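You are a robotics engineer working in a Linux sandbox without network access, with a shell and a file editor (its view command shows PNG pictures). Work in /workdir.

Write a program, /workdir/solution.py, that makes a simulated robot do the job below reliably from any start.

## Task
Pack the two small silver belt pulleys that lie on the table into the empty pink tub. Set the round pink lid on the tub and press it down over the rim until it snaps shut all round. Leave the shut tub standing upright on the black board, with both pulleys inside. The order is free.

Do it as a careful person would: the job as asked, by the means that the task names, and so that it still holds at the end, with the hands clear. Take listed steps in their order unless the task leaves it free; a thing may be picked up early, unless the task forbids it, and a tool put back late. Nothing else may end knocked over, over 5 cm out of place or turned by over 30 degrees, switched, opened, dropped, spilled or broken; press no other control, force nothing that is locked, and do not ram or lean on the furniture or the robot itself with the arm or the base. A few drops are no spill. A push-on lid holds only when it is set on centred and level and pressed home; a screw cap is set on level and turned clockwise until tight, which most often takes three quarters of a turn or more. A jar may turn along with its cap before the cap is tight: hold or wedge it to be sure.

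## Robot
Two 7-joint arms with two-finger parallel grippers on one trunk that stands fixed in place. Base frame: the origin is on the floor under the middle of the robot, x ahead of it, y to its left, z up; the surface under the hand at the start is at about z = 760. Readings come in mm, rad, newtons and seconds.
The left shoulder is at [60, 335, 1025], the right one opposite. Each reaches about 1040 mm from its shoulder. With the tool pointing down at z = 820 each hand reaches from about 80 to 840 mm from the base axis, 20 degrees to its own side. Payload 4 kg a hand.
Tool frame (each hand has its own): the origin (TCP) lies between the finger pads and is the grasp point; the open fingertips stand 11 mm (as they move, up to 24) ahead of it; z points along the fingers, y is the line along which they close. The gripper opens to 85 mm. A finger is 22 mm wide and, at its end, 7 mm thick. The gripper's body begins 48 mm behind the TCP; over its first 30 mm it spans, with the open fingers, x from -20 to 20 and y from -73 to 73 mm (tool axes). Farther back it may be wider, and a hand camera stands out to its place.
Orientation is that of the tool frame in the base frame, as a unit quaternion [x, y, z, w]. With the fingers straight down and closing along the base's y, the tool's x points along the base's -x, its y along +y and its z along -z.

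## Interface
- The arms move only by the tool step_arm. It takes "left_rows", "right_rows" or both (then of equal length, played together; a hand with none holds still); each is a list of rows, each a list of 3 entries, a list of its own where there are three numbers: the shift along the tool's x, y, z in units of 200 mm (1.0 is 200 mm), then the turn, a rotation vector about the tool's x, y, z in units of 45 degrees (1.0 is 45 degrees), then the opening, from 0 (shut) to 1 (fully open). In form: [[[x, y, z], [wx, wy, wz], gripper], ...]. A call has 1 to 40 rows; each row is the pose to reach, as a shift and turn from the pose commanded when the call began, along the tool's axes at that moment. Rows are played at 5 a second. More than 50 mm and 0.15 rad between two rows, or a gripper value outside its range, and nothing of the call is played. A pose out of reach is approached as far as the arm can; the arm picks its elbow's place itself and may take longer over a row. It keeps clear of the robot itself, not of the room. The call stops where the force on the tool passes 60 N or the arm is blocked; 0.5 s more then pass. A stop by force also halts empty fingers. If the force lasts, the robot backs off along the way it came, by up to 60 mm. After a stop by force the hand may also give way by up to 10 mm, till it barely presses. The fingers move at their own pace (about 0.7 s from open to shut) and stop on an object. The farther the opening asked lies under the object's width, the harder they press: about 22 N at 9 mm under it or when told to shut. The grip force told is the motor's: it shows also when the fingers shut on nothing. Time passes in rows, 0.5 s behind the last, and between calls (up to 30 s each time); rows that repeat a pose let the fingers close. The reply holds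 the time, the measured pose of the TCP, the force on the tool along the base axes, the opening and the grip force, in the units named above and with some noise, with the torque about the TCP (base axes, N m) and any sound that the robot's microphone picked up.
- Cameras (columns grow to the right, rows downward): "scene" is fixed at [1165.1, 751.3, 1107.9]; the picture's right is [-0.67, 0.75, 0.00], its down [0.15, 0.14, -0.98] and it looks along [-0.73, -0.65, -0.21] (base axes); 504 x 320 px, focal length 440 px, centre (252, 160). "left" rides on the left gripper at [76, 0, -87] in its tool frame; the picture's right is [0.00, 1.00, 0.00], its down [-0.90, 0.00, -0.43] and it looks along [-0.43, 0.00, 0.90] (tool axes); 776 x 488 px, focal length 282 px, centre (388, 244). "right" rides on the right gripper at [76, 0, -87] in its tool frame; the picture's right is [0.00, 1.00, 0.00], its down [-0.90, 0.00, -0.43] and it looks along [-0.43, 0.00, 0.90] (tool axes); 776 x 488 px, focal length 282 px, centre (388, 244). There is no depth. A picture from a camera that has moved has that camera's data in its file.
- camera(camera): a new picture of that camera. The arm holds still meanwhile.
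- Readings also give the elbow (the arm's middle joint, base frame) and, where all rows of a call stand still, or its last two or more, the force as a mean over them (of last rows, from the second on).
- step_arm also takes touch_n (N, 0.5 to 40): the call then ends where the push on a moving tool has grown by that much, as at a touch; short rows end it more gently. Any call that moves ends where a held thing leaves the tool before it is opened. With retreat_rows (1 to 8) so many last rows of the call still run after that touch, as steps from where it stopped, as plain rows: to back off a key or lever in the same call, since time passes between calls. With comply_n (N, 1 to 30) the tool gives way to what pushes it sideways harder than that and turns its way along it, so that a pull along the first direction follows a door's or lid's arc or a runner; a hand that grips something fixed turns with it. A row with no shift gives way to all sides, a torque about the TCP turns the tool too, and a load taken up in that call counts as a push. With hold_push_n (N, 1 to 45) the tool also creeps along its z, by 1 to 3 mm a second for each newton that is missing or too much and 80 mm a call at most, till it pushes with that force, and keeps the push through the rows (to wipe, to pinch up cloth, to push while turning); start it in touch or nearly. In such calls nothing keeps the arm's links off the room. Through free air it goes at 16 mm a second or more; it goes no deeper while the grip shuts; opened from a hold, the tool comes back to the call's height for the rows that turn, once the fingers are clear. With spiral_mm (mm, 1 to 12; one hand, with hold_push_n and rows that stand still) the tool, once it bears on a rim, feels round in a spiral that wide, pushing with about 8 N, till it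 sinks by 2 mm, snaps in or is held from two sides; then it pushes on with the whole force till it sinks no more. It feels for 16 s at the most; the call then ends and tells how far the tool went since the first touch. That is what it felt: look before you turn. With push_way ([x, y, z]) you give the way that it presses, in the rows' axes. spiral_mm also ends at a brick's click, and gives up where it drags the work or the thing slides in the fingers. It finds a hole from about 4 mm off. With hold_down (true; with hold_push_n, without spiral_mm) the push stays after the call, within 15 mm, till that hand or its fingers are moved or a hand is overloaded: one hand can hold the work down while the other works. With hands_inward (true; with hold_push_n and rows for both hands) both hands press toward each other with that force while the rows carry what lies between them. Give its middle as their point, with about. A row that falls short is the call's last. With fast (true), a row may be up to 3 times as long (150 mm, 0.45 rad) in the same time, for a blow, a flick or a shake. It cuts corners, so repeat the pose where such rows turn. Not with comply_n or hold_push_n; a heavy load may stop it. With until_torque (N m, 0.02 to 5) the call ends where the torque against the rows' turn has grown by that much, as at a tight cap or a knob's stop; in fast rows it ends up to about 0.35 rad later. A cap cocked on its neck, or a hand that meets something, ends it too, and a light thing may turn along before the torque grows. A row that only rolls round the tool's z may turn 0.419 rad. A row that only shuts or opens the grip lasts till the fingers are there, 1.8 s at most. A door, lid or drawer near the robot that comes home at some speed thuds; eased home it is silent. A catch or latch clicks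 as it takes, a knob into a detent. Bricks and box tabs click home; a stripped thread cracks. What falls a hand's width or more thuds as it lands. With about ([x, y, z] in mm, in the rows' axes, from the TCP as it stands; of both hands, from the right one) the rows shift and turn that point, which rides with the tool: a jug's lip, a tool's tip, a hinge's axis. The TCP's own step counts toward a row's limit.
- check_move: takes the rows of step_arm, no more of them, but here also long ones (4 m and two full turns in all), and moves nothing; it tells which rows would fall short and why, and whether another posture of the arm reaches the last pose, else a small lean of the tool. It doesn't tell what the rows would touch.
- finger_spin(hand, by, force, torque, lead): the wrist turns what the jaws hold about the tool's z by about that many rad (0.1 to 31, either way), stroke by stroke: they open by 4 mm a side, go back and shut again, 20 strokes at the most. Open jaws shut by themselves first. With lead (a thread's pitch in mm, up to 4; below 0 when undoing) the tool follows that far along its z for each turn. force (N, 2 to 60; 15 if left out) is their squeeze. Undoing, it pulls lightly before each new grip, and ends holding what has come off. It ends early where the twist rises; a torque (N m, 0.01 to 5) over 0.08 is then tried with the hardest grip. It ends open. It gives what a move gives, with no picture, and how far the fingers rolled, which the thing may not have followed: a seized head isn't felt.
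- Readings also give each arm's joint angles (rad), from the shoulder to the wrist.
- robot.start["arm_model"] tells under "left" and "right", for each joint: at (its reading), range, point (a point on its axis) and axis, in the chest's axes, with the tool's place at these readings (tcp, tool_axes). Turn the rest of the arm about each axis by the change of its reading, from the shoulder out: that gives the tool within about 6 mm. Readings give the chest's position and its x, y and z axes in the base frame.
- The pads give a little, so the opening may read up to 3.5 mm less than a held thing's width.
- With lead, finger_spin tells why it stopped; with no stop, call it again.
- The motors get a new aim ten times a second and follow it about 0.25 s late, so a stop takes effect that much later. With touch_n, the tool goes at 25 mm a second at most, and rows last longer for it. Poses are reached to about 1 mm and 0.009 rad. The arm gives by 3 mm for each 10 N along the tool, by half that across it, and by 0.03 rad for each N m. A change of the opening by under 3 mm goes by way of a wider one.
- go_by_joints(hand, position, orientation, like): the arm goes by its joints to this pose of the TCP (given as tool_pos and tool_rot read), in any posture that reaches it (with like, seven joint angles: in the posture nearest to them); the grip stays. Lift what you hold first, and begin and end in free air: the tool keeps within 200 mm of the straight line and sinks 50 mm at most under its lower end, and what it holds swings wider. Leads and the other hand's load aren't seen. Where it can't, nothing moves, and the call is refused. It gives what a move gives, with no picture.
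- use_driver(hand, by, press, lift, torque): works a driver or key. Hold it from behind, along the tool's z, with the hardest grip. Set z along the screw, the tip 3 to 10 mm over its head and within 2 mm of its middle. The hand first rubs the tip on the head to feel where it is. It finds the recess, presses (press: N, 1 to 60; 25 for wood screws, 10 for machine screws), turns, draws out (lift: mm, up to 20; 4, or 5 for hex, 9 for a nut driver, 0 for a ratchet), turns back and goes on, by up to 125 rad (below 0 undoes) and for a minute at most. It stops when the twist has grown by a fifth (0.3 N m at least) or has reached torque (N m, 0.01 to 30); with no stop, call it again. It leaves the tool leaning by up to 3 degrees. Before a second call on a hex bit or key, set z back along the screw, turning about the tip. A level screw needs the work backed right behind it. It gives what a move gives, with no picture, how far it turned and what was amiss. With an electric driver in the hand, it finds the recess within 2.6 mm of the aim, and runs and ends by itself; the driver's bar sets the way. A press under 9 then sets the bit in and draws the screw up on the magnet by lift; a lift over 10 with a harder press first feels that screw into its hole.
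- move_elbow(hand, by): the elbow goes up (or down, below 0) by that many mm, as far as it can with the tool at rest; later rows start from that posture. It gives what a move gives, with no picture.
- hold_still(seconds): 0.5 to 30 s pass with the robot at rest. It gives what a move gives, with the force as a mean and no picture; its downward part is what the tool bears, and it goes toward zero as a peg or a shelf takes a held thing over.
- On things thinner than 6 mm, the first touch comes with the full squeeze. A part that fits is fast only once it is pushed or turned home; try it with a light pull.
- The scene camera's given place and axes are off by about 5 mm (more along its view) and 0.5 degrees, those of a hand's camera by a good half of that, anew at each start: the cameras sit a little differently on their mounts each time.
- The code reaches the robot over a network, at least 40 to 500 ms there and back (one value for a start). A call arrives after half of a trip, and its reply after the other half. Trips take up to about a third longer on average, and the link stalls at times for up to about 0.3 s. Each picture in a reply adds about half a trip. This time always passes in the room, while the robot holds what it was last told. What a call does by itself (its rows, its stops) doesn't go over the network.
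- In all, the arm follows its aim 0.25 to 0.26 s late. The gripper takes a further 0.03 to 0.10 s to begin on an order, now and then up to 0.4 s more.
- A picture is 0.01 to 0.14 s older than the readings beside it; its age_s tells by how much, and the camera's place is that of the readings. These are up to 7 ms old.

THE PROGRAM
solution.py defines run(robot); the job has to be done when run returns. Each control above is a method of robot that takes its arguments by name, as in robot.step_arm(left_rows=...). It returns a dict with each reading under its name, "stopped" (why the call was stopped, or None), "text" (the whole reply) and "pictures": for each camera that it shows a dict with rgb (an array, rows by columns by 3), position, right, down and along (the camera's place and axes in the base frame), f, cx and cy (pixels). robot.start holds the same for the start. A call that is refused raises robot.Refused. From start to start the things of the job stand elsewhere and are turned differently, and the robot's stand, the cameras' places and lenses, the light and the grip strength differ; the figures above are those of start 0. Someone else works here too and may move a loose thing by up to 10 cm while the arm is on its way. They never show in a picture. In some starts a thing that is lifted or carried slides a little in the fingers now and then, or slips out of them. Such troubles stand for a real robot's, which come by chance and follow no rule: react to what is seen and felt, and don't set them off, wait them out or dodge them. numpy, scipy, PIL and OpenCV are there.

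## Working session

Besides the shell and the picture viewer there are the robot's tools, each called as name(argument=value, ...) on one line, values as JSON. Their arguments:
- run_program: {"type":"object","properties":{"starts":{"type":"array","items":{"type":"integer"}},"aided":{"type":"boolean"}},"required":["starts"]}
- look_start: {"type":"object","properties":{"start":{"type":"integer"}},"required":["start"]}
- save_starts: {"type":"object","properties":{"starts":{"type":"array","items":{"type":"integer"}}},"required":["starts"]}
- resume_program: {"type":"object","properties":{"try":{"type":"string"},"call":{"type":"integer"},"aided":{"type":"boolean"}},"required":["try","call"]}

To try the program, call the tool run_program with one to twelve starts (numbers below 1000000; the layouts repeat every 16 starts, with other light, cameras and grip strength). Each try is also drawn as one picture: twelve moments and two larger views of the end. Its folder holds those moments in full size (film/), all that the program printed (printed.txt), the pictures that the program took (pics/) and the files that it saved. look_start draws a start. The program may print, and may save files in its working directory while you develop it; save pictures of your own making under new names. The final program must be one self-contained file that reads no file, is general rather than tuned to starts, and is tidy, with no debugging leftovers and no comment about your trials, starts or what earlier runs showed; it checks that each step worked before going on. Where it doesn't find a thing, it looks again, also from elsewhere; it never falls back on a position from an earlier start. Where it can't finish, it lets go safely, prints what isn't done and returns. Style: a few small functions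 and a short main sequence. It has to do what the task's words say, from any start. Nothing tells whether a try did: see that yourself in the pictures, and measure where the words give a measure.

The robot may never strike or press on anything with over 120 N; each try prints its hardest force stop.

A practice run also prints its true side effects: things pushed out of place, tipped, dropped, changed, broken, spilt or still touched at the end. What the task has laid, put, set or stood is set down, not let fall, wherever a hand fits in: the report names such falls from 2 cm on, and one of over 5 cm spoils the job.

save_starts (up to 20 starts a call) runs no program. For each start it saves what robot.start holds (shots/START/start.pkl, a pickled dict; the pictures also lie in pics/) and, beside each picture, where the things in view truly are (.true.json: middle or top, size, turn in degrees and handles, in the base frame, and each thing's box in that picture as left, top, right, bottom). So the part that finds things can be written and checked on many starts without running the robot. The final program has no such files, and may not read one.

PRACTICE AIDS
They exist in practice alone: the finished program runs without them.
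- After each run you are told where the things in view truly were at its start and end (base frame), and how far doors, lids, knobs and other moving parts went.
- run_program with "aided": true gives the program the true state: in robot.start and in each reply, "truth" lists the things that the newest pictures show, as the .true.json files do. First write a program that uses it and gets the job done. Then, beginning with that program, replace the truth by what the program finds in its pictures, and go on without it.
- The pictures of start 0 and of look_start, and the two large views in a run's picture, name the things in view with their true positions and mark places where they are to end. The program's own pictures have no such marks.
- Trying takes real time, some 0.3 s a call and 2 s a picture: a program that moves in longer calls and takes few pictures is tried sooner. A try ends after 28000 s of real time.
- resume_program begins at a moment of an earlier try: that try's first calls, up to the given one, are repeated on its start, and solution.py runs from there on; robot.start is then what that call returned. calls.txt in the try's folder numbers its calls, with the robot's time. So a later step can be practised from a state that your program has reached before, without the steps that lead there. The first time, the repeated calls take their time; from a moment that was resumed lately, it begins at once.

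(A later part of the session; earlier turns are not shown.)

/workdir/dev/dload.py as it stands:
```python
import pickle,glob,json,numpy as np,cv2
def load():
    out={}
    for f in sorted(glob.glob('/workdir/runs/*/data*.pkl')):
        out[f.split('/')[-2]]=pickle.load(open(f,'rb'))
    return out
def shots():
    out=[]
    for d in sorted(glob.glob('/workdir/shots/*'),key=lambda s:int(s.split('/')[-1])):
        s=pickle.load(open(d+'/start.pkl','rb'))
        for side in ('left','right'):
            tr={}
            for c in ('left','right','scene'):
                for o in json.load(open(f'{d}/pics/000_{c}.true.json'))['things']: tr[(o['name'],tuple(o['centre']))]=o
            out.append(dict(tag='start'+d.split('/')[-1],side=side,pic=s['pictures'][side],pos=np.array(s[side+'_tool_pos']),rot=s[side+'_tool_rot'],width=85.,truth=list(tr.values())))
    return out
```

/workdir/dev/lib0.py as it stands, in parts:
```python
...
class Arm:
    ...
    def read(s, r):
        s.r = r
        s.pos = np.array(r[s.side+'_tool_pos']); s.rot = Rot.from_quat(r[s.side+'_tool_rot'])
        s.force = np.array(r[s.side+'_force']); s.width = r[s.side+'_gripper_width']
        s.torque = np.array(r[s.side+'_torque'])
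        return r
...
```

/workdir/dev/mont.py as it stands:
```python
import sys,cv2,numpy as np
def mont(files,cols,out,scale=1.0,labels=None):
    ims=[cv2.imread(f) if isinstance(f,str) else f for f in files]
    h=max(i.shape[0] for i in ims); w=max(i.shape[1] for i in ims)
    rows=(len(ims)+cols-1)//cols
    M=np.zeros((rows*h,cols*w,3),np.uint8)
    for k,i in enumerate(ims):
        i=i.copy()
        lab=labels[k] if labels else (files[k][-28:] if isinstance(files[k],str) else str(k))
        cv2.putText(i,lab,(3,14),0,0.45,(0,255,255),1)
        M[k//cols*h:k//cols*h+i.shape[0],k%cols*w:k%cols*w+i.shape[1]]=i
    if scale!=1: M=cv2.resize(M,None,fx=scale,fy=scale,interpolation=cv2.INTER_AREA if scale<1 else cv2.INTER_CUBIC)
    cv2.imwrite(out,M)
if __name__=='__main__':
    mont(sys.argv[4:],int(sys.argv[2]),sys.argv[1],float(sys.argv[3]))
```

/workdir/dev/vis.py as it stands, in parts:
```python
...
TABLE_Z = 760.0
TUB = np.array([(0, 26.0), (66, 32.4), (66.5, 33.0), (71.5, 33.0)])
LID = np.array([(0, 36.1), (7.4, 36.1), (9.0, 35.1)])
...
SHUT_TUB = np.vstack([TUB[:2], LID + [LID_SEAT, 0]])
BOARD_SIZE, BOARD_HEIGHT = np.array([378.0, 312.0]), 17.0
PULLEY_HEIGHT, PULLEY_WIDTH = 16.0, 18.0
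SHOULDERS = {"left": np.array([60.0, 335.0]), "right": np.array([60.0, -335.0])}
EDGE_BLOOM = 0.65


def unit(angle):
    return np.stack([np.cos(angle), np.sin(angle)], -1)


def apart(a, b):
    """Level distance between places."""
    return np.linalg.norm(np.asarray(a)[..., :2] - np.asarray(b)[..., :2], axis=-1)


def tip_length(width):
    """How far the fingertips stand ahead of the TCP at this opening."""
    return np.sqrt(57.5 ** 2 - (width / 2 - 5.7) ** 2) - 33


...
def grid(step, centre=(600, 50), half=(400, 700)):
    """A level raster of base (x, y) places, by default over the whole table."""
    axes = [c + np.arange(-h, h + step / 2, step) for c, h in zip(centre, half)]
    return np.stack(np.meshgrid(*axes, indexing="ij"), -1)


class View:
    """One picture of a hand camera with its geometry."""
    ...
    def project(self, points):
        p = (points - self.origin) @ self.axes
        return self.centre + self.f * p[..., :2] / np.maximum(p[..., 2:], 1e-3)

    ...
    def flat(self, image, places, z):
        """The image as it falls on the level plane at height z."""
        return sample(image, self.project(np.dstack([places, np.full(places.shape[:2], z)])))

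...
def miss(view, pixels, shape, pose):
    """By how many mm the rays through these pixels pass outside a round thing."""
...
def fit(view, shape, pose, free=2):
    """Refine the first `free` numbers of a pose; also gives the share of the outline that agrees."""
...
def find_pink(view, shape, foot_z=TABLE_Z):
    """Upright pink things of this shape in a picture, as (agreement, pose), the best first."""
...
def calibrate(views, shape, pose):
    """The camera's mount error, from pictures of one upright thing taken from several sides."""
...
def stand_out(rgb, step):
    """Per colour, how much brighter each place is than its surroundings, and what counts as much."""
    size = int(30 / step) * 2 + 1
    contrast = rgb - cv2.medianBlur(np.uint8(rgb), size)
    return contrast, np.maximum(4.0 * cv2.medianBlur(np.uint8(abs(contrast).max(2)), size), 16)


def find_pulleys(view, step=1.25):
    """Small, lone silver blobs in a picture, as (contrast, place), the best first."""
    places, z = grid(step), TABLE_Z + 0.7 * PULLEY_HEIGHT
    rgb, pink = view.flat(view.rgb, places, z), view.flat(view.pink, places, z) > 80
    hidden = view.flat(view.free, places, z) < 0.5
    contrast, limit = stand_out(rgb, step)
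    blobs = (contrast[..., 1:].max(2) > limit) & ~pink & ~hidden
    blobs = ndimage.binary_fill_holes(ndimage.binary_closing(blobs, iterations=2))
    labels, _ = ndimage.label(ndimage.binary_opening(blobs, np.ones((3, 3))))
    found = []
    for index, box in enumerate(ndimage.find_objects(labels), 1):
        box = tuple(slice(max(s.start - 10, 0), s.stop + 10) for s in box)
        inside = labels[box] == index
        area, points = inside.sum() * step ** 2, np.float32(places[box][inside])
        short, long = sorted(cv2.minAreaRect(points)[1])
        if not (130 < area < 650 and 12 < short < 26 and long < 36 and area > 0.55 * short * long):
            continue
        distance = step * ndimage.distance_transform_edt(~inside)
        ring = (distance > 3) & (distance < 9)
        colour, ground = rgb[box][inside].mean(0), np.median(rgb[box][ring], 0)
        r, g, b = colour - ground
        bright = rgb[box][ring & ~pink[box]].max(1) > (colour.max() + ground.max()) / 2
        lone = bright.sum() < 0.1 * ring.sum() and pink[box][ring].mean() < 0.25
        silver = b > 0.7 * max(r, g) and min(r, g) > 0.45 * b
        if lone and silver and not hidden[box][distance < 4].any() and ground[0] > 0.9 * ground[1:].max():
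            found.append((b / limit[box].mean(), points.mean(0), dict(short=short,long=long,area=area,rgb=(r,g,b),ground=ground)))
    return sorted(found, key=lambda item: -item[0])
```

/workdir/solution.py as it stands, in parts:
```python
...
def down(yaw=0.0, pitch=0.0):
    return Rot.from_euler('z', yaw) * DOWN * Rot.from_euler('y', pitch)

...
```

View /workdir/dev/m1.png

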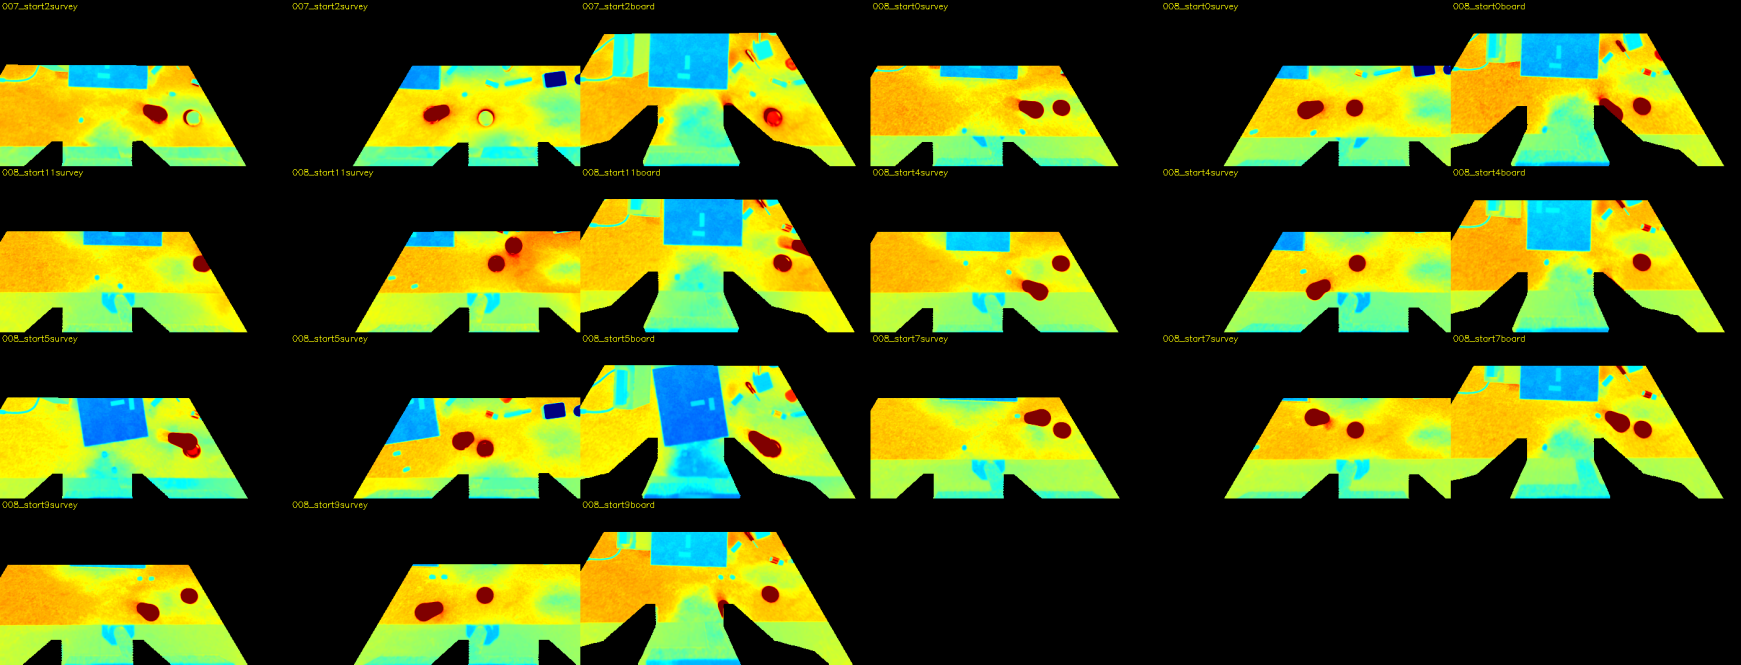

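```bash
cd /workdir; python - <<'EOF'
s=open('dev/vis.py').read()
s=s.replace(", dict(short=short,long=long,area=area,rgb=(r,g,b),ground=ground))",")")
s=s.replace("BOARD_SIZE, BOARD_HEIGHT = np.array([378.0, 312.0]), 17.0\nPULLEY_HEIGHT, PULLEY_WIDTH = 16.0, 18.0","RIM_Z, BOARD_Z = TABLE_Z + TUB[-1, 0], TABLE_Z + 17\nPULLEY_HEIGHT = 16.0")
s+='''

def ground(view, z):
    """Where the plane at height z shows bare wood, the board, and nothing that is brighter than these."""
    rgb = view.flat(cv2.GaussianBlur(view.rgb, (0, 0), 1.2), grid(3), z) + 4
    seen = view.flat(view.free, grid(3), z) > 0.99
    tint = np.log(rgb[..., 0] / rgb[..., 1])
    tint -= np.percentile(tint[seen], 75)
    wood = seen & (abs(tint) < 0.11)
    wood &= rgb[..., 1] < 1.9 * np.median(rgb[wood, 1])
    grey = ndimage.binary_fill_holes(seen & (tint < -0.22))
    labels, _ = ndimage.label(ndimage.binary_opening(grey, iterations=10))
    sizes = np.r_[0, np.bincount(labels.ravel())[1:]]
    board = (labels == sizes.argmax()) & (9 * sizes.max() > 25000)
    plain = rgb[..., 1] < 1.3 * cv2.medianBlur(np.uint8(rgb[..., 1] - 4), 35) + 5
    return wood, board, plain


def roomy_spot(mask, sides, reach, least, enough):
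    """The place in a mask, within reach of these shoulders, that has the most room round it."""
    places, room = grid(3), 3 * ndimage.distance_transform_edt(mask)
    stretch = np.max([apart(places, SHOULDERS[side]) for side in sides], 0)
    score = (np.minimum(room, enough) - 0.02 * stretch) * (stretch < reach) * (room > least)
    best = np.unravel_index(score.argmax(), score.shape)
    return [(room[best], places[best])] if score[best] > 0 else []
'''
open('dev/vis.py','w').write(s)
EOF
cat > dev/t6.py <<'EOF'
import sys,time; sys.path.insert(0,'dev')
from dload import *; from vis import *; from mont import mont
np.set_printoptions(precision=2,suppress=True,linewidth=200)
D=load()
def mk(x,m=np.zeros(6)): return View(x['pic'],x['pos'],Rotation.from_quat(x['rot']),x['width'],m)
def tr(x,n): return [o for o in x['truth'] if o['name']==n]
ims=[];lab=[]
P=grid(3)
for k,d in D.items():
    if not k.startswith(('007','008')): continue
    v=[mk(x) for x in d[:3]]
    wood=ground(v[0],760)[0]|ground(v[1],760)[0]
    _,board,plain=ground(v[2],777)
    a=roomy_spot(wood,SHOULDERS,620,50,90); b=roomy_spot(board&plain,['left'],700,36,75)
    print(k,a,b)
    for vv,m,s,z in ((v[0],wood,a,760),(v[2],board&plain,b,777)):
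        im=np.uint8(vv.flat(vv.rgb,P,z))[...,::-1].copy(); im[m,1]=np.minimum(im[m,1],150)+90
        if s: im[abs(apart(P,s[0][1])-30)<3]=(0,0,255)
        ims.append(im[::-1,::-1].copy()); lab.append(k)
mont(ims,4,'dev/m1.png',0.8,lab)
EOF
python dev/t6.py
```

```text
007_start2 [(np.float64(90.0), array([368., -59.]))] [(np.float64(75.0), array([647., 148.]))]
008_start0 [(np.float64(90.0), array([416.,  94.]))] [(np.float64(75.0), array([698., 145.]))]
008_start11 [(np.float64(91.78235124467014), array([470.,   1.]))] [(np.float64(75.0), array([725., 274.]))]
008_start4 [(np.float64(90.0), array([536., -17.]))] [(np.float64(75.0), array([671., 307.]))]
008_start5 [(np.float64(90.0), array([374.,   1.]))] [(np.float64(75.23961722390672), array([533., 280.]))]
008_start7 [(np.float64(90.0), array([464.,   4.]))] [(np.float64(70.61161377563892), array([758., 346.]))]
008_start9 [(np.float64(90.0), array([470., -65.]))] [(np.float64(67.68308503607086), array([749., 343.]))]
```

View /workdir/dev/m1.png

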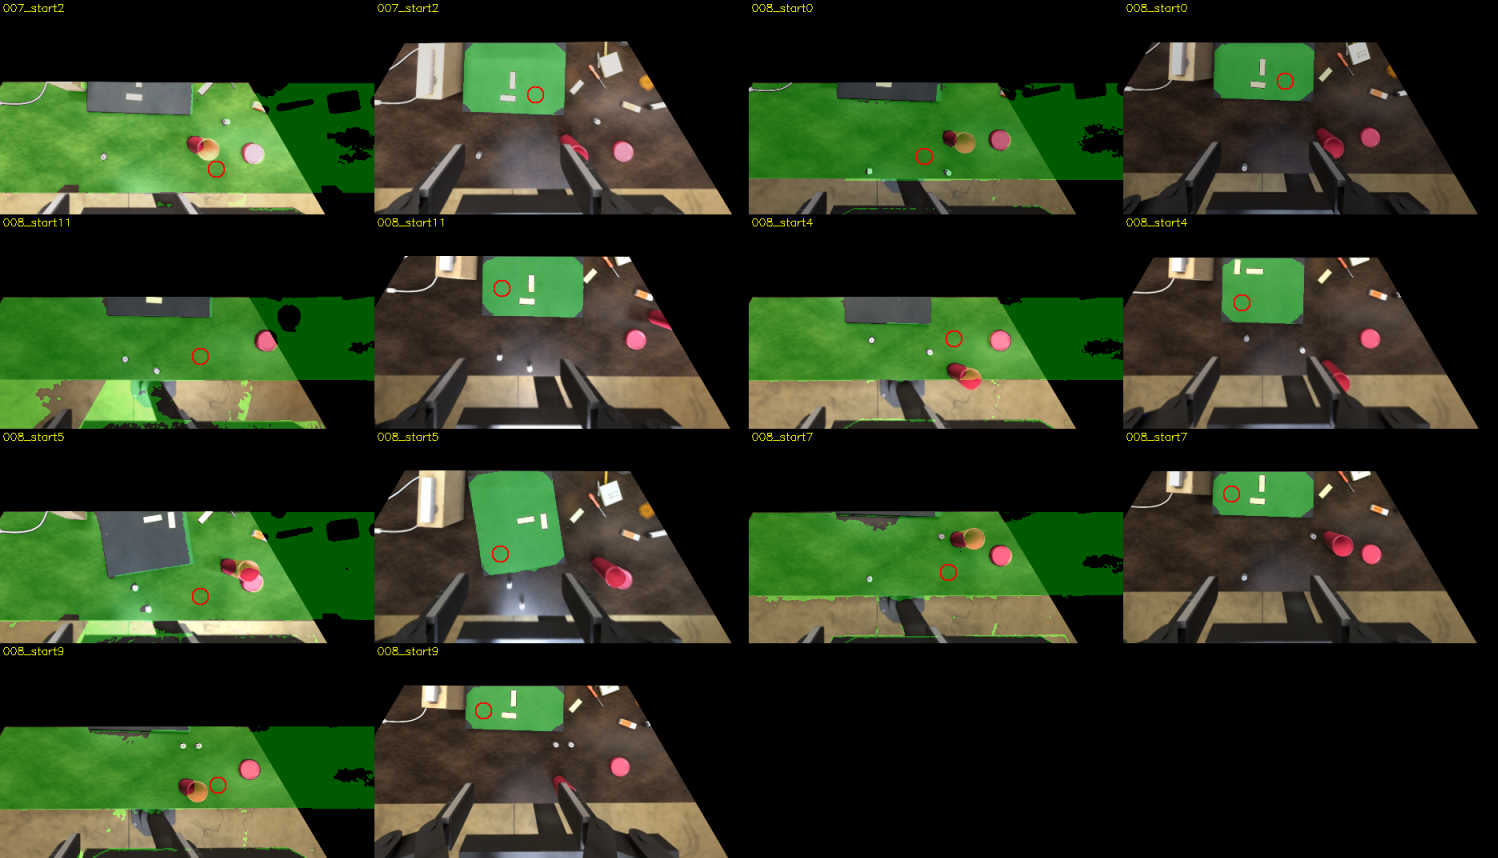

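```bash
cd /workdir; python - <<'EOF'
s=open('dev/vis.py').read()
s=s[:s.index('def ground(view, z):')]
s+='''def ground(view, z):
    """Masks of bare wood, of the board and of what is not bright, in the plane at height z."""
    rgb = view.flat(cv2.GaussianBlur(view.rgb, (0, 0), 1.2), grid(3), z) + 4
    seen = view.flat(view.free, grid(3), z) > 0.99
    tint, light = np.log(rgb[..., 0] / rgb[..., 1]), rgb[..., 1]
    tint -= np.percentile(tint[seen], 75)
    wood = seen & (-0.18 < tint) & (tint < 0.12) & (light < 1.8 * np.median(light[seen & (abs(tint) < 0.05)]))
    grey = ndimage.binary_fill_holes(seen & (tint < -0.22))
    labels, _ = ndimage.label(ndimage.binary_opening(grey, iterations=10))
    areas = 9 * np.r_[0, np.bincount(labels.ravel())[1:]]
    board = (labels == areas.argmax()) & (areas.max() > 25000)
    return wood, board, light < 1.35 * cv2.medianBlur(np.uint8(light - 4), 35) + 6


def roomy_spot(mask, wish, least, enough):
    """The place in a mask with enough room round it that is nearest to the wished one, or None."""
    places, room = grid(3), 3 * ndimage.distance_transform_edt(mask)
    score = np.minimum(room, enough) - 0.05 * apart(places, wish)
    score[(room < least) | (apart(places, SHOULDERS["left"]) > REACH - 25)] = -np.inf
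    return places[np.unravel_index(score.argmax(), score.shape)] if np.isfinite(score.max()) else None


def find_table_spot(view):
    """A bare place on the table that both hands reach."""
    wood, _, plain = ground(view, TABLE_Z)
    spot = roomy_spot(wood & plain, MIDDLE, 48, 85)
    return spot if spot is not None and apart(spot, MIDDLE) < 130 else None


def find_board_spot(view):
    """A bare place on the board that the left hand reaches."""
    _, board, plain = ground(view, BOARD_Z)
    return roomy_spot(board & plain, grid(3)[board].mean(0), 38, 62) if board.any() else None


def clear_yaw(view, place, inner, outer):
    """The yaw at which the fingers, from inner to outer mm beside a place, come down on the barest ground."""
    usual = np.median(view.flat(view.rgb, grid(3, place[:2], (90, 90)), TABLE_Z).reshape(-1, 3), 0)
    clutter = np.clip(abs(view.rgb - usual).max(2) / usual.max() - 0.3, 0, 0.5) + (view.pink > 50)
    fingers = np.hstack([grid(2, (0, s * (outer + inner) / 2), (22, (outer - inner) / 2)) for s in (1, -1)])

    def cost(yaw):
        places = place[:2] + fingers @ [unit(yaw), unit(yaw + np.pi / 2)]
        return view.flat(clutter, places, TABLE_Z + 8).mean() + 0.002 * abs(yaw - AHEAD)
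    return min(AHEAD + np.radians(np.arange(-85, 86, 5)), key=cost)


def tub_floor(view, tub):
    """How light the inside of the tub is, place by place, for a view from above."""
    places = grid(1, tub[:2], (24, 24))
    light = np.log(view.flat(view.rgb, places, tub[2] + 12)[apart(places, tub) < 24] + 10)
    return light - np.median(light, 0)
'''
s=s.replace('EDGE_BLOOM = 0.65','''MIDDLE = np.array([470.0, 0.0])
REACH, EASY_REACH = 725.0, 670.0
AHEAD = np.pi
EDGE_BLOOM = 0.65''')
open('dev/vis.py','w').write(s)
EOF
cat > dev/act.py <<'EOF'
class Setback(Exception):
    """A step has not worked and is to be begun again."""


def require(condition, trouble):
    if not condition:
        raise Setback(trouble)


def pointing_down(yaw):
    return Rotation.from_euler("z", yaw) * Rotation.from_quat([0, 1, 0, 0])


class Hand:
    """One arm with its gripper and camera; the tool always points down."""

    def __init__(self, robot, side):
        self.robot, self.side, self.shoulder = robot, side, SHOULDERS[side]
        self.mount, self.yaw, self.opening = None, AHEAD, 85
        self.load_width, self.picked_at = None, None
        self.rest = np.array([420.0, 1.3 * self.shoulder[1], 1080.0])
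        self.read(robot.start)

    def read(self, reply):
        self.pos = np.array(reply[f"{self.side}_tool_pos"])
        self.rot = Rotation.from_quat(reply[f"{self.side}_tool_rot"])
        self.width = reply[f"{self.side}_gripper_width"]
        return reply

    def unwind(self):
        """Go to the resting place in a posture that leaves the wrist free to turn both ways."""
        self.yaw = AHEAD
        self.read(self.robot.go_by_joints(hand=self.side, position=list(self.rest), like=POSTURE,
                                          orientation=list(pointing_down(AHEAD).as_quat())))

    def play(self, rows, **options):
        rows = [[list(shift / 200), list(turn / (np.pi / 4)), self.opening / 85] for shift, turn in rows]
        reply = self.read(self.robot.step_arm(**{f"{self.side}_rows": rows}, **options))
        if self.load_width is not None and self.width < self.load_width - 8:
            self.load_width = None
            raise Setback("the load slipped out of the fingers")
        return reply

    def stroke(self, target, stride, **options):
        """One straight move; gives the reason why it was stopped, if it was."""
        shift = self.rot.inv().apply(target - self.pos)
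        turn = (self.rot.inv() * pointing_down(self.yaw)).as_rotvec()
        count = int(max(np.linalg.norm(shift) / stride, np.linalg.norm(turn) / 0.13)) + 1
        rows = [(shift * k / count, turn * k / count) for k in range(1, count + 1)]
        return self.play(rows, **options)["stopped"] or ""

    def move(self, place, z, yaw=None, within=4.0):
        self.yaw, target = self.yaw if yaw is None else yaw, np.r_[place[:2], z]
        for _ in range(4):
            stop = self.stroke(target, 40)
            require(not stop or "left the tool" in stop, f"the {self.side} arm was stopped: {stop}")
            if np.linalg.norm(target - self.pos) < within:
                return
        require(np.linalg.norm(target - self.pos) < 5, f"the {self.side} hand does not get to {target.round()}")

    def rise(self, z=TRAVEL_Z):
        if self.pos[2] < z - 5:
            self.move(self.pos, z)

    def feel_down(self, z, stride=6, force=2.0):
        """Go down as far as z; tells whether something was touched on the way."""
        return "force" in self.stroke(np.r_[self.pos[:2], z], stride, touch_n=force)

    def push_down(self, force):
        """Bear down with this force for a moment; tells whether a snap was heard."""
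        return "snap" in self.play([STILL] * 12, hold_push_n=force)["text"]

    def set_fingers(self, opening):
        self.opening, self.load_width = opening, None
        self.play([STILL])

    def look(self):
        picture = self.robot.camera(camera=self.side)["pictures"][self.side]
        return View(picture, self.pos, self.rot, self.width, np.zeros(6) if self.mount is None else self.mount)

    def look_down(self, place, z=TRAVEL_Z, offset=60):
        """A picture with the camera over a place and the fingers out of the way."""
        self.move(place[:2] + offset * unit(AHEAD), z, AHEAD)
        return self.look()

    def pick(self, place, z, yaw, width, opening=85):
        """Take hold of a thing of this width with the TCP at height z."""
        self.opening = opening
        self.move(place, self.pos[2], yaw, within=1.5)
        require(not self.feel_down(z), "something is in the way of the fingers")
        self.set_fingers(0)
        require(abs(self.width - width) < 4, "the fingers have not closed on the thing")
        self.load_width, self.picked_at = self.width, self.pos

    def let_go(self):
        """Put back what is held, open the fingers and go up."""
        if self.load_width is not None:
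            self.load_width = None
            self.move(self.picked_at, self.pos[2])
            self.feel_down(self.picked_at[2] - 2)
        if self.opening == 0:
            self.set_fingers(min(self.width + 12, 85))
        self.rise()

    def park(self):
        if np.linalg.norm(self.pos - self.rest) > 10:
            self.rise()
            self.opening = 85
            self.move(self.rest, self.rest[2], AHEAD)


def best_pink(view, kinds, least, hidden_by=None):
    """The pose of the best match for any (shape, height of the foot), or None."""
    found = [item for shape, z in kinds for item in find_pink(view, shape, z) if item[0] > least]
    if hidden_by is not None:
        found = [(share, pose) for share, pose in found
                 if pose[2] > BOARD_Z or miss(view, view.project(pose[None, :3]), TUB, hidden_by)[0] > 0]
    return max(found, key=lambda item: item[0])[1] if found else None


def best_pulley(view):
    """The place of the clearest loose pulley within reach, or None."""
    places = [place for contrast, place in find_pulleys(view)
              if contrast > 2.2 and min(apart(place, shoulder) for shoulder in SHOULDERS.values()) < REACH]
    return places[0] if places else None


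def close_in(hand, place, finder, name, **pose):
    """Look down on a thing, following it if it has been moved; gives its place and the picture."""
    for _ in range(3):
        view = hand.look_down(place, **pose)
        expected, place = place, finder(view)
        require(place is not None, f"the {name} is not where it was seen")
        if apart(place, expected) < 15:
            return place, view
    raise Setback(f"the {name} does not keep still")


class Job:
    """The two hands and the steps of the work."""

    def __init__(self, robot):
        self.hands = {side: Hand(robot, side) for side in SHOULDERS}
        self.views, self.done = {}, 0

    def use(self, side):
        """This hand, with the other one out of its way."""
        for hand in self.hands.values():
            if hand.side != side:
                hand.park()
        self.hands[side].rise()
        return self.hands[side]

    def search(self, finder, name, viewpoints=TABLE_VIEWS):
        """Look from one place after another until the finder has something."""
        for side, *target in viewpoints:
            key = (side, *target)
            if key not in self.views:
                hand = self.use(side)
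                hand.opening = 85
                hand.move(target, target[2], AHEAD)
                self.views[key] = hand.look()
            found = finder(self.views[key])
            if found is not None:
                return found
        raise Setback(f"the {name} is nowhere to be seen")

    def search_tub(self):
        kinds = [(TUB, TABLE_Z), (SHUT_TUB, TABLE_Z)]
        return self.search(lambda view: best_pink(view, kinds, 0.65), "upright tub")

    def calibrated(self, side, tub, shape):
        """This hand, its camera's mount having been measured on the tub."""
        hand = self.use(side)
        if hand.mount is None:
            tub, view = close_in(hand, tub, lambda v: best_pink(v, [(shape, TABLE_Z)], 0.6), "tub", z=960, offset=30)
            views = [view]
            for turn in (-1.5, 0, 1.5):
                hand.move(tub, 885, AHEAD + turn)
                views.append(hand.look())
            hand.mount = calibrate(views, shape, tub)
            require(hand.mount is not None, "the pictures of the tub do not agree")
        return hand

    def hand_for(self, place, shape=TUB):
        """The hand nearest to a place, and the tub, which is first brought within that hand's reach."""
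        side, other = sorted(SHOULDERS, key=lambda s: apart(SHOULDERS[s], place))
        tub = self.search_tub()
        if apart(tub, SHOULDERS[side]) > EASY_REACH:
            spot = self.search(find_table_spot, "room for the tub")
            tub = self.carry_tub(self.calibrated(other, tub, shape), tub, shape, np.r_[spot, TABLE_Z])
        return self.calibrated(side, tub, shape), tub

    def carry_tub(self, hand, tub, shape, goal):
        """Carry the tub low over the table and set it down at the goal; gives its new pose."""
        top, radius = shape[-1]
        tub, _ = close_in(hand, tub, lambda view: best_pink(view, [(shape, TABLE_Z)], 0.75), "tub")
        hand.pick(tub, TABLE_Z + top - 1, AHEAD, 2 * radius + 1)
        reach_down = hand.pos[2] - TABLE_Z
        hand.move(tub, TABLE_Z + CARRY_HEIGHT + reach_down)
        _, share = fit(hand.look(), shape, np.r_[hand.pos - [0, 0, reach_down], 0, 0], 5)
        print("carried", _, share)
        hand.move(goal, hand.pos[2])
        touched = hand.feel_down(goal[2] + reach_down - 6, stride=3)
        print("set down", touched, hand.pos[2] - reach_down)
        require(touched, "the tub has found nothing to stand on")
        hand.set_fingers(85)
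        hand.rise(TRAVEL_Z + 20)
        return close_in(hand, goal, lambda view: best_pink(view, [(shape, goal[2])], 0.75), "tub", z=hand.pos[2])[0]

    def pack_pulley(self):
        place = self.search(best_pulley, "next pulley")
        hand, tub = self.hand_for(place)

        def pulley_here(view):
            near = [p for _, p in find_pulleys(view) if apart(p, place) < 120]
            return min(near, key=lambda p: apart(p, place), default=None)

        def open_tub(view):
            return best_pink(view, [(TUB, TABLE_Z)], 0.75)
        place, view = close_in(hand, place, pulley_here, "pulley")
        hand.pick(place, TABLE_Z + 8 + tip_length(17), clear_yaw(view, place, 16, 64), 17, opening=45)
        hand.rise(885)
        tub, view = close_in(hand, tub, open_tub, "tub", z=885)
        before = tub_floor(view, tub)
        hand.move(tub, 865, within=1.0)
        touched = hand.feel_down(805, stride=4)
        print("in tub", touched, hand.pos)
        require(touched and hand.pos[2] < 822, "the fingers do not go into the tub")
        hand.move(hand.pos, hand.pos[2] + 2)
        hand.set_fingers(hand.width + 6)
        hand.rise(885)
        tub, view = close_in(hand, tub, open_tub, "tub", z=885)
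        change = abs(tub_floor(view, tub) - before).max(1)
        print("change", [(change > t).sum() for t in (0.1, 0.15, 0.2, 0.3)])

    def set_lid(self):
        kinds = [(LID, z) for z in (TABLE_Z, BOARD_Z, RIM_Z - 1)]
        tub = self.search_tub()
        lid = self.search(lambda view: best_pink(view, kinds[:1], 0.7, hidden_by=tub), "lid")
        hand, tub = self.hand_for(lid)
        lid, view = close_in(hand, lid, lambda v: best_pink(v, kinds, 0.75), "lid")
        hand.pick(lid, lid[2] + 17, clear_yaw(view, lid, 42, 80), 73.5)
        hand.rise(RIM_Z + 30)
        for _ in range(3):
            tub, view = close_in(hand, tub, lambda v: best_pink(v, [(TUB, TABLE_Z)], 0.7), "tub",
                                 z=RIM_Z + 30, offset=70)
            lid, share = fit(view, LID, np.r_[hand.pos - [0, 0, 17], 0, 0], 5)
            offset = lid[:3] - hand.pos
            print("lid in hand", offset, lid[3:], share, "tub", tub)
            require(share > 0.5 and np.hypot(*lid[3:]) < 6, "the lid sits askew in the fingers")
            hand.move(tub[:2] - offset[:2], RIM_Z + 5 - offset[2], within=0.5)
            touched = hand.feel_down(RIM_Z - 8 - offset[2], stride=2, force=1.5)
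            print("lid touch", touched, hand.pos, hand.pos[2] + offset[2])
            if touched and hand.pos[2] + offset[2] < RIM_Z - 2:
                print("snap", hand.push_down(15), hand.pos)
                hand.set_fingers(85)
                hand.rise()
                return
            hand.rise(RIM_Z + 30)
        raise Setback("the lid does not go over the rim")

    def press_lid(self):
        tub = self.search_tub()
        hand, tub = self.hand_for(tub, SHUT_TUB)
        hand.opening = 56
        tub, _ = close_in(hand, tub, lambda view: best_pink(view, [(SHUT_TUB, TABLE_Z)], 0.75), "shut tub")
        seated = TABLE_Z + SHUT_TUB[-1, 0] + tip_length(56)
        for turn in (-np.pi / 4, np.pi / 4):
            hand.move(tub, seated + 12, AHEAD + turn, within=1.0)
            require(hand.feel_down(seated - 5, stride=3), "the fingertips have missed the lid")
            print("press touch", hand.pos[2] - seated)
            print("snap", hand.push_down(28), hand.pos[2] - seated)
            hand.rise(seated + 12)
        hand.rise()

    def stand_on_board(self):
        spot = self.search(find_board_spot, "board", BOARD_VIEWS)
        hand, tub = self.hand_for(spot, SHUT_TUB)
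        self.carry_tub(hand, tub, SHUT_TUB, np.r_[spot, BOARD_Z])


def run(robot):
    job = Job(robot)
    steps = [("first pulley packed", job.pack_pulley), ("second pulley packed", job.pack_pulley),
             ("lid set on", job.set_lid), ("lid pressed home", job.press_lid),
             ("tub stood on the board", job.stand_on_board)]
    for hand in job.hands.values():
        hand.unwind()
    setbacks = 0
    while job.done < len(steps) and setbacks < MOST_SETBACKS:
        name, step = steps[job.done]
        job.views.clear()
        try:
            step()
            job.done += 1
            print("done:", name)
        except (Setback, robot.Refused) as trouble:
            print(f"setback ({name}): {trouble}")
            setbacks += 1
            for hand in job.hands.values():
                hand.let_go()
    for hand in job.hands.values():
        hand.park()
    for name, _ in steps[job.done:]:
        print("NOT done:", name)
EOF
python - <<'EOF'
s=open('/workdir/dev/vis.py').read()
s=s.replace('EDGE_BLOOM = 0.65','''EDGE_BLOOM = 0.65
TRAVEL_Z, CARRY_HEIGHT = 900.0, 25.0
POSTURE = [0, 0.4, 0, 1.3, 0, 1.45, 0]
STILL = (np.zeros(3), np.zeros(3))
TABLE_VIEWS = [("right", 520, -150, 1060), ("left", 520, 200, 1060), ("left", 630, 80, 1000),
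               ("right", 630, -250, 1000), ("left", 400, 80, 980), ("left", 520, 450, 1000),
               ("right", 420, -400, 1000)]
BOARD_VIEWS = [("left", 660, 220, 1080), ("left", 700, 300, 1020), ("left", 560, 150, 1080)]
MOST_SETBACKS = 12''')
open('/workdir/dev/vis.py','w').write(s)
EOF
cat > dev/dbg.py <<'EOF'


import pickle
np.set_printoptions(precision=1, suppress=True, linewidth=200)
_LOG = []
_look, _run, _play = Hand.look, run, Hand.play


def _logged_look(self):
    reply = self.robot.camera(camera=self.side)
    picture = reply["pictures"][self.side]
    import inspect
    tag = "/".join(f.function for f in inspect.stack()[1:6] if f.function not in ("run", "look_down", "<module>", "_logged_run"))
    _LOG.append(dict(tag=tag, side=self.side, pic=picture, pos=self.pos.copy(), rot=self.rot.as_quat(), width=self.width,
                     truth=reply.get("truth"), mount=self.mount))
    return View(picture, self.pos, self.rot, self.width, np.zeros(6) if self.mount is None else self.mount)


def _logged_play(self, rows, **options):
    before = self.pos.copy()
    try:
        reply = _play(self, rows, **options)
    except Setback:
        print("  SLIP", self.side, before, "->", self.pos, self.width)
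        raise
    extra = [l for l in reply["text"].split("\n") if l.startswith("heard")]
    if extra or (reply["stopped"] and "as much as was asked" not in reply["stopped"]):
        print("  ", self.side, "t=%.0f" % reply["time"], self.pos, self.width, (reply["stopped"] or "")[:90], extra)
    return reply


def _logged_run(robot):
    try:
        _run(robot)
    finally:
        pickle.dump(_LOG, open("log.pkl", "wb"))


Hand.look, Hand.play, run = _logged_look, _logged_play, _logged_run
EOF
cat > dev/build.sh <<'EOF'
#!/bin/bash
cd /workdir
(cat dev/vis.py; echo; echo; cat dev/act.py; [ "$1" = dbg ] && cat dev/dbg.py) > solution.py
python -c "import solution" && wc -l solution.py
EOF
chmod +x dev/build.sh; dev/build.sh dbg
```

```text
630 solution.py
```

run_program(starts=[0], aided=true)

```text
start 0: the program ran to its end; ended at 260 s after 131 calls; force stops 0; side effects: none; picture: runs/010_start0/film.png
truly, at the start (base frame, mm): belt pulley middle [361.0, 9.0, 768.0], turned 162.0 degrees; pink tub middle [486.0, -5.0, 796.0], turned -159.0 degrees; belt pulley middle [366.0, 298.0, 768.0], turned -169.0 degrees; black board middle [784.0, 223.0, 768.0], turned -92.0 degrees; pink tub lid middle [480.0, -190.0, 765.0], turned -90.0 degrees; eraser middle [650.0, -220.0, 766.0], turned -110.0 degrees; marker pen middle [660.0, -350.0, 769.0], turned -78.0 degrees
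truly, at the end (base frame, mm): pink tub middle [734.0, 157.0, 813.0], turned -159.0 degrees; black board middle [784.0, 223.0, 768.0], turned -92.0 degrees; marker pen middle [660.0, -350.0, 769.0], turned -78.0 degrees; sponge middle [670.0, -520.0, 776.0]; flux remover bottle trigger middle [690.0, -709.0, 940.0], turned to -0.0 degrees (shut 0.0, open 20.0); white block middle [785.0, 456.0, 883.0]; flux remover bottle middle [680.0, -680.0, 872.0], turned 110.0 degrees; cardboard box lid middle [811.0, 454.0, 874.0], turned to -0.0 degrees (shut 0.0, open 150.0); yellow sticky flag middle [685.0, 248.0, 777.0], turned 85.0 degrees; eraser middle [650.0, -220.0, 766.0], turned -110.0 degrees
truly, parts that move: cardboard box lid turns from 0 (shut) to 150 (open) degrees: -0 at the start, -0 to -0 on the way, -0 at the end; flux remover bottle trigger turns from 0 (shut) to 20 (open) degrees: -0 at the start, -0 to -0 on the way, -0 at the end
in tub True [486.3  -5.8 815. ]
change [np.int64(1760), np.int64(1634), np.int64(1308), np.int64(857)]
done: first pulley packed
in tub True [485.8  -5.9 815.2]
change [np.int64(1428), np.int64(1075), np.int64(720), np.int64(444)]
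done: second pulley packed
lid in hand [  0.1   0.4 -17.1] [-0.  -1.4] 0.9894736842105263 tub [485.8  -6.  760.    0.    0. ]
lid touch True [484.8  -6.3 844.9] 827.7944715214501
   right t=184 [487.1  -4.6 843.2] 74.4  ['heard: snap']
snap True [487.1  -4.6 843.2]
done: lid set on
press touch 0.6003773598339421
snap False -2.0996226401659897
   right t=204 [487.2  -4.  862.6] 56.5 stopped in row 1 (right hand): the held thing left the tool; the commanded pose is now the []
press touch 0.3003773598339876
snap False -2.0996226401659897
   right t=215 [488.2  -4.2 862. ] 56.6 stopped in row 1 (right hand): the held thing left the tool; the commanded pose is now the []
done: lid pressed home
carried [487.7  -5.5 784.1  -0.4   1.4] 1.0
set down True 777.3
done: tub stood on the board
```

View /workdir/runs/010_start0/film.png

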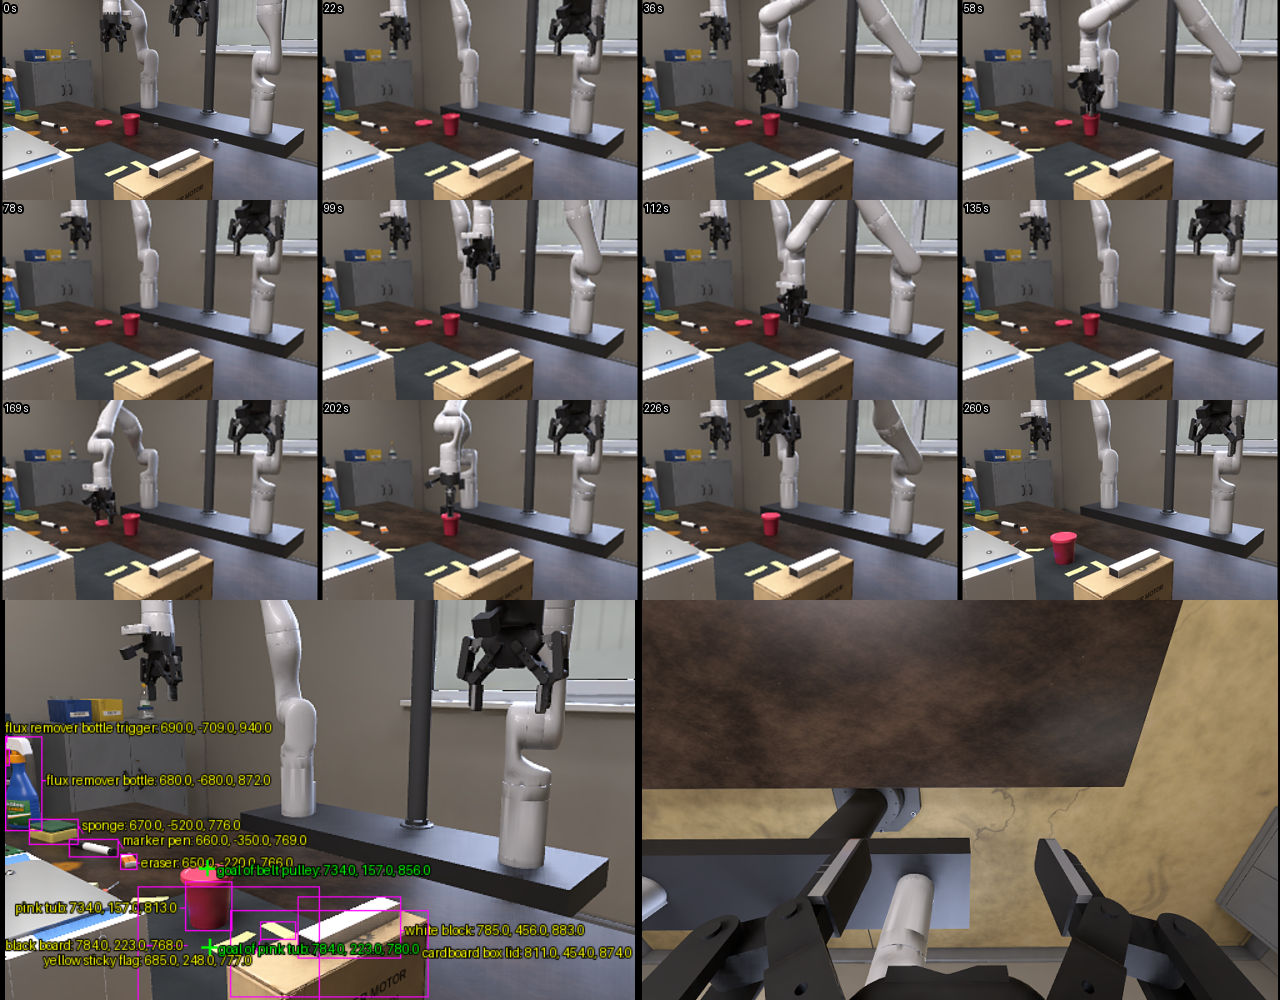

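```bash
cd /workdir; ls runs/010_start0; cat > dev/show.py <<'EOF'
import sys,pickle; sys.path.insert(0,'/workdir/dev')
from mont import mont
L=pickle.load(open(f'/workdir/runs/{sys.argv[1]}/log.pkl','rb'))
sel=range(len(L)) if len(sys.argv)<3 else eval(sys.argv[2])
sc=float(sys.argv[3]) if len(sys.argv)>3 else 0.36
mont([L[i]['pic']['rgb'][...,::-1].copy() for i in sel],int(2.2/sc),'/workdir/dev/m1.png',sc,[f"{i} {L[i]['side'][0]} {L[i]['tag']} {L[i]['pos'].round()}" for i in sel])
EOF
python dev/show.py 010_start0
```

```text
calls.txt
film
film.png
log.pkl
pics
printed.txt
solution.py
```

View /workdir/dev/m1.png

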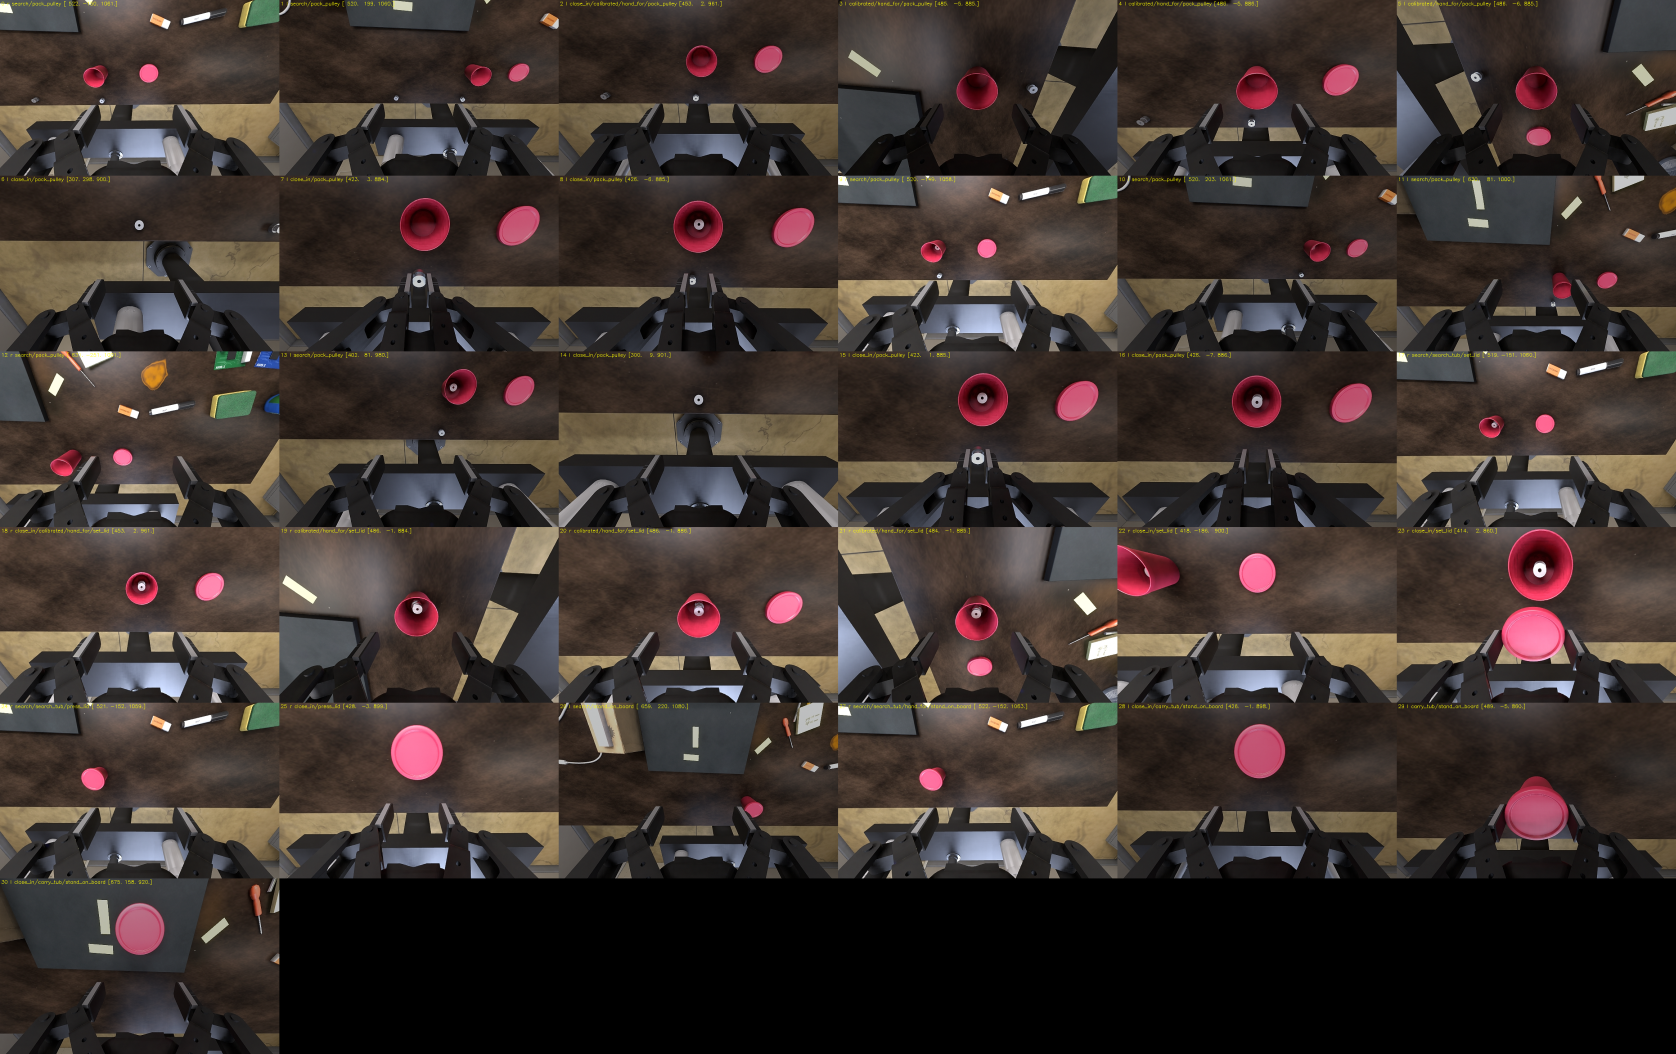

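```bash
cd /workdir; cat >> dev/dload.py <<'EOF'
def logs(pattern='*'):
    out={}
    for f in sorted(glob.glob(f'/workdir/runs/{pattern}/log.pkl')):
        out[f.split('/')[-2]]=pickle.load(open(f,'rb'))
    return out
EOF
cat > dev/t7.py <<'EOF'
import sys,time; sys.path.insert(0,'dev')
from dload import *; from vis import *; from mont import mont
np.set_printoptions(precision=1,suppress=True,linewidth=200)
L=logs('010*')['010_start0']
def mk(x): return View(x['pic'],x['pos'],Rotation.from_quat(x['rot']),x['width'],np.zeros(6) if x.get('mount') is None else x['mount'])
ims=[];lab=[]
for i in (0,1,9,10,11,13,14):
    v=mk(L[i]); P=grid(1.25,(361,9),(60,60)); rgb=v.flat(v.rgb,P,771.2)
    c,l=stand_out(rgb,1.25)
    for im in (rgb[...,::-1], np.dstack([c[...,2]>l,c[...,1]>l,c[...,0]>l])*255):
        ims.append(np.uint8(im)); lab.append(str(i))
    print(i,[(round(a,1),b) for a,b in find_pulleys(v)], l[48,48], c[48,48], rgb[48,48], rgb[20,48], rgb[80,48])
mont(ims,6,'dev/m1.png',2.5,lab)
EOF
python dev/t7.py
```

```text
0 [] 40.0 [42.3 55.4 73.1] [102.3 105.4 120.1] [179.5 161.9 127.9] [63.4 49.7 43.2]
1 [(np.float64(4.4), array([368. , 297.5], dtype=float32))] 32.0 [ 76.3  88.4 102. ] [122.3 127.4 139. ] [118.2 115.5 116.9] [43.6 35.2 32.2]
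9 [] 44.0 [53.8 67.7 83.2] [119.8 122.7 135.2] [193.7 174.  138.3] [67.7 54.2 46.7]
10 [] 28.0 [100.4 112.  120.8] [140.4 145.  152.8] [105.6 103.1 104.3] [40.4 31.4 28.1]
11 [] 32.0 [130.8 134.2 125.4] [193.8 196.2 197.4] [25.4 24.3 24.4] [53.1 51.2 57.2]
13 [(np.float64(5.5), array([360.8,   9. ], dtype=float32))] 20.0 [ 80.6  91.7 103.3] [120.6 124.7 134.3] [71.1 73.5 84.4] [41.1 31.4 26.9]
14 [(np.float64(6.7), array([361.2,   8.3], dtype=float32))] 16.0 [-38.4 -30.4 -23.8] [2.6 2.6 5.2] [18.5 18.2 19.2] [50.1 41.5 36.5]
```

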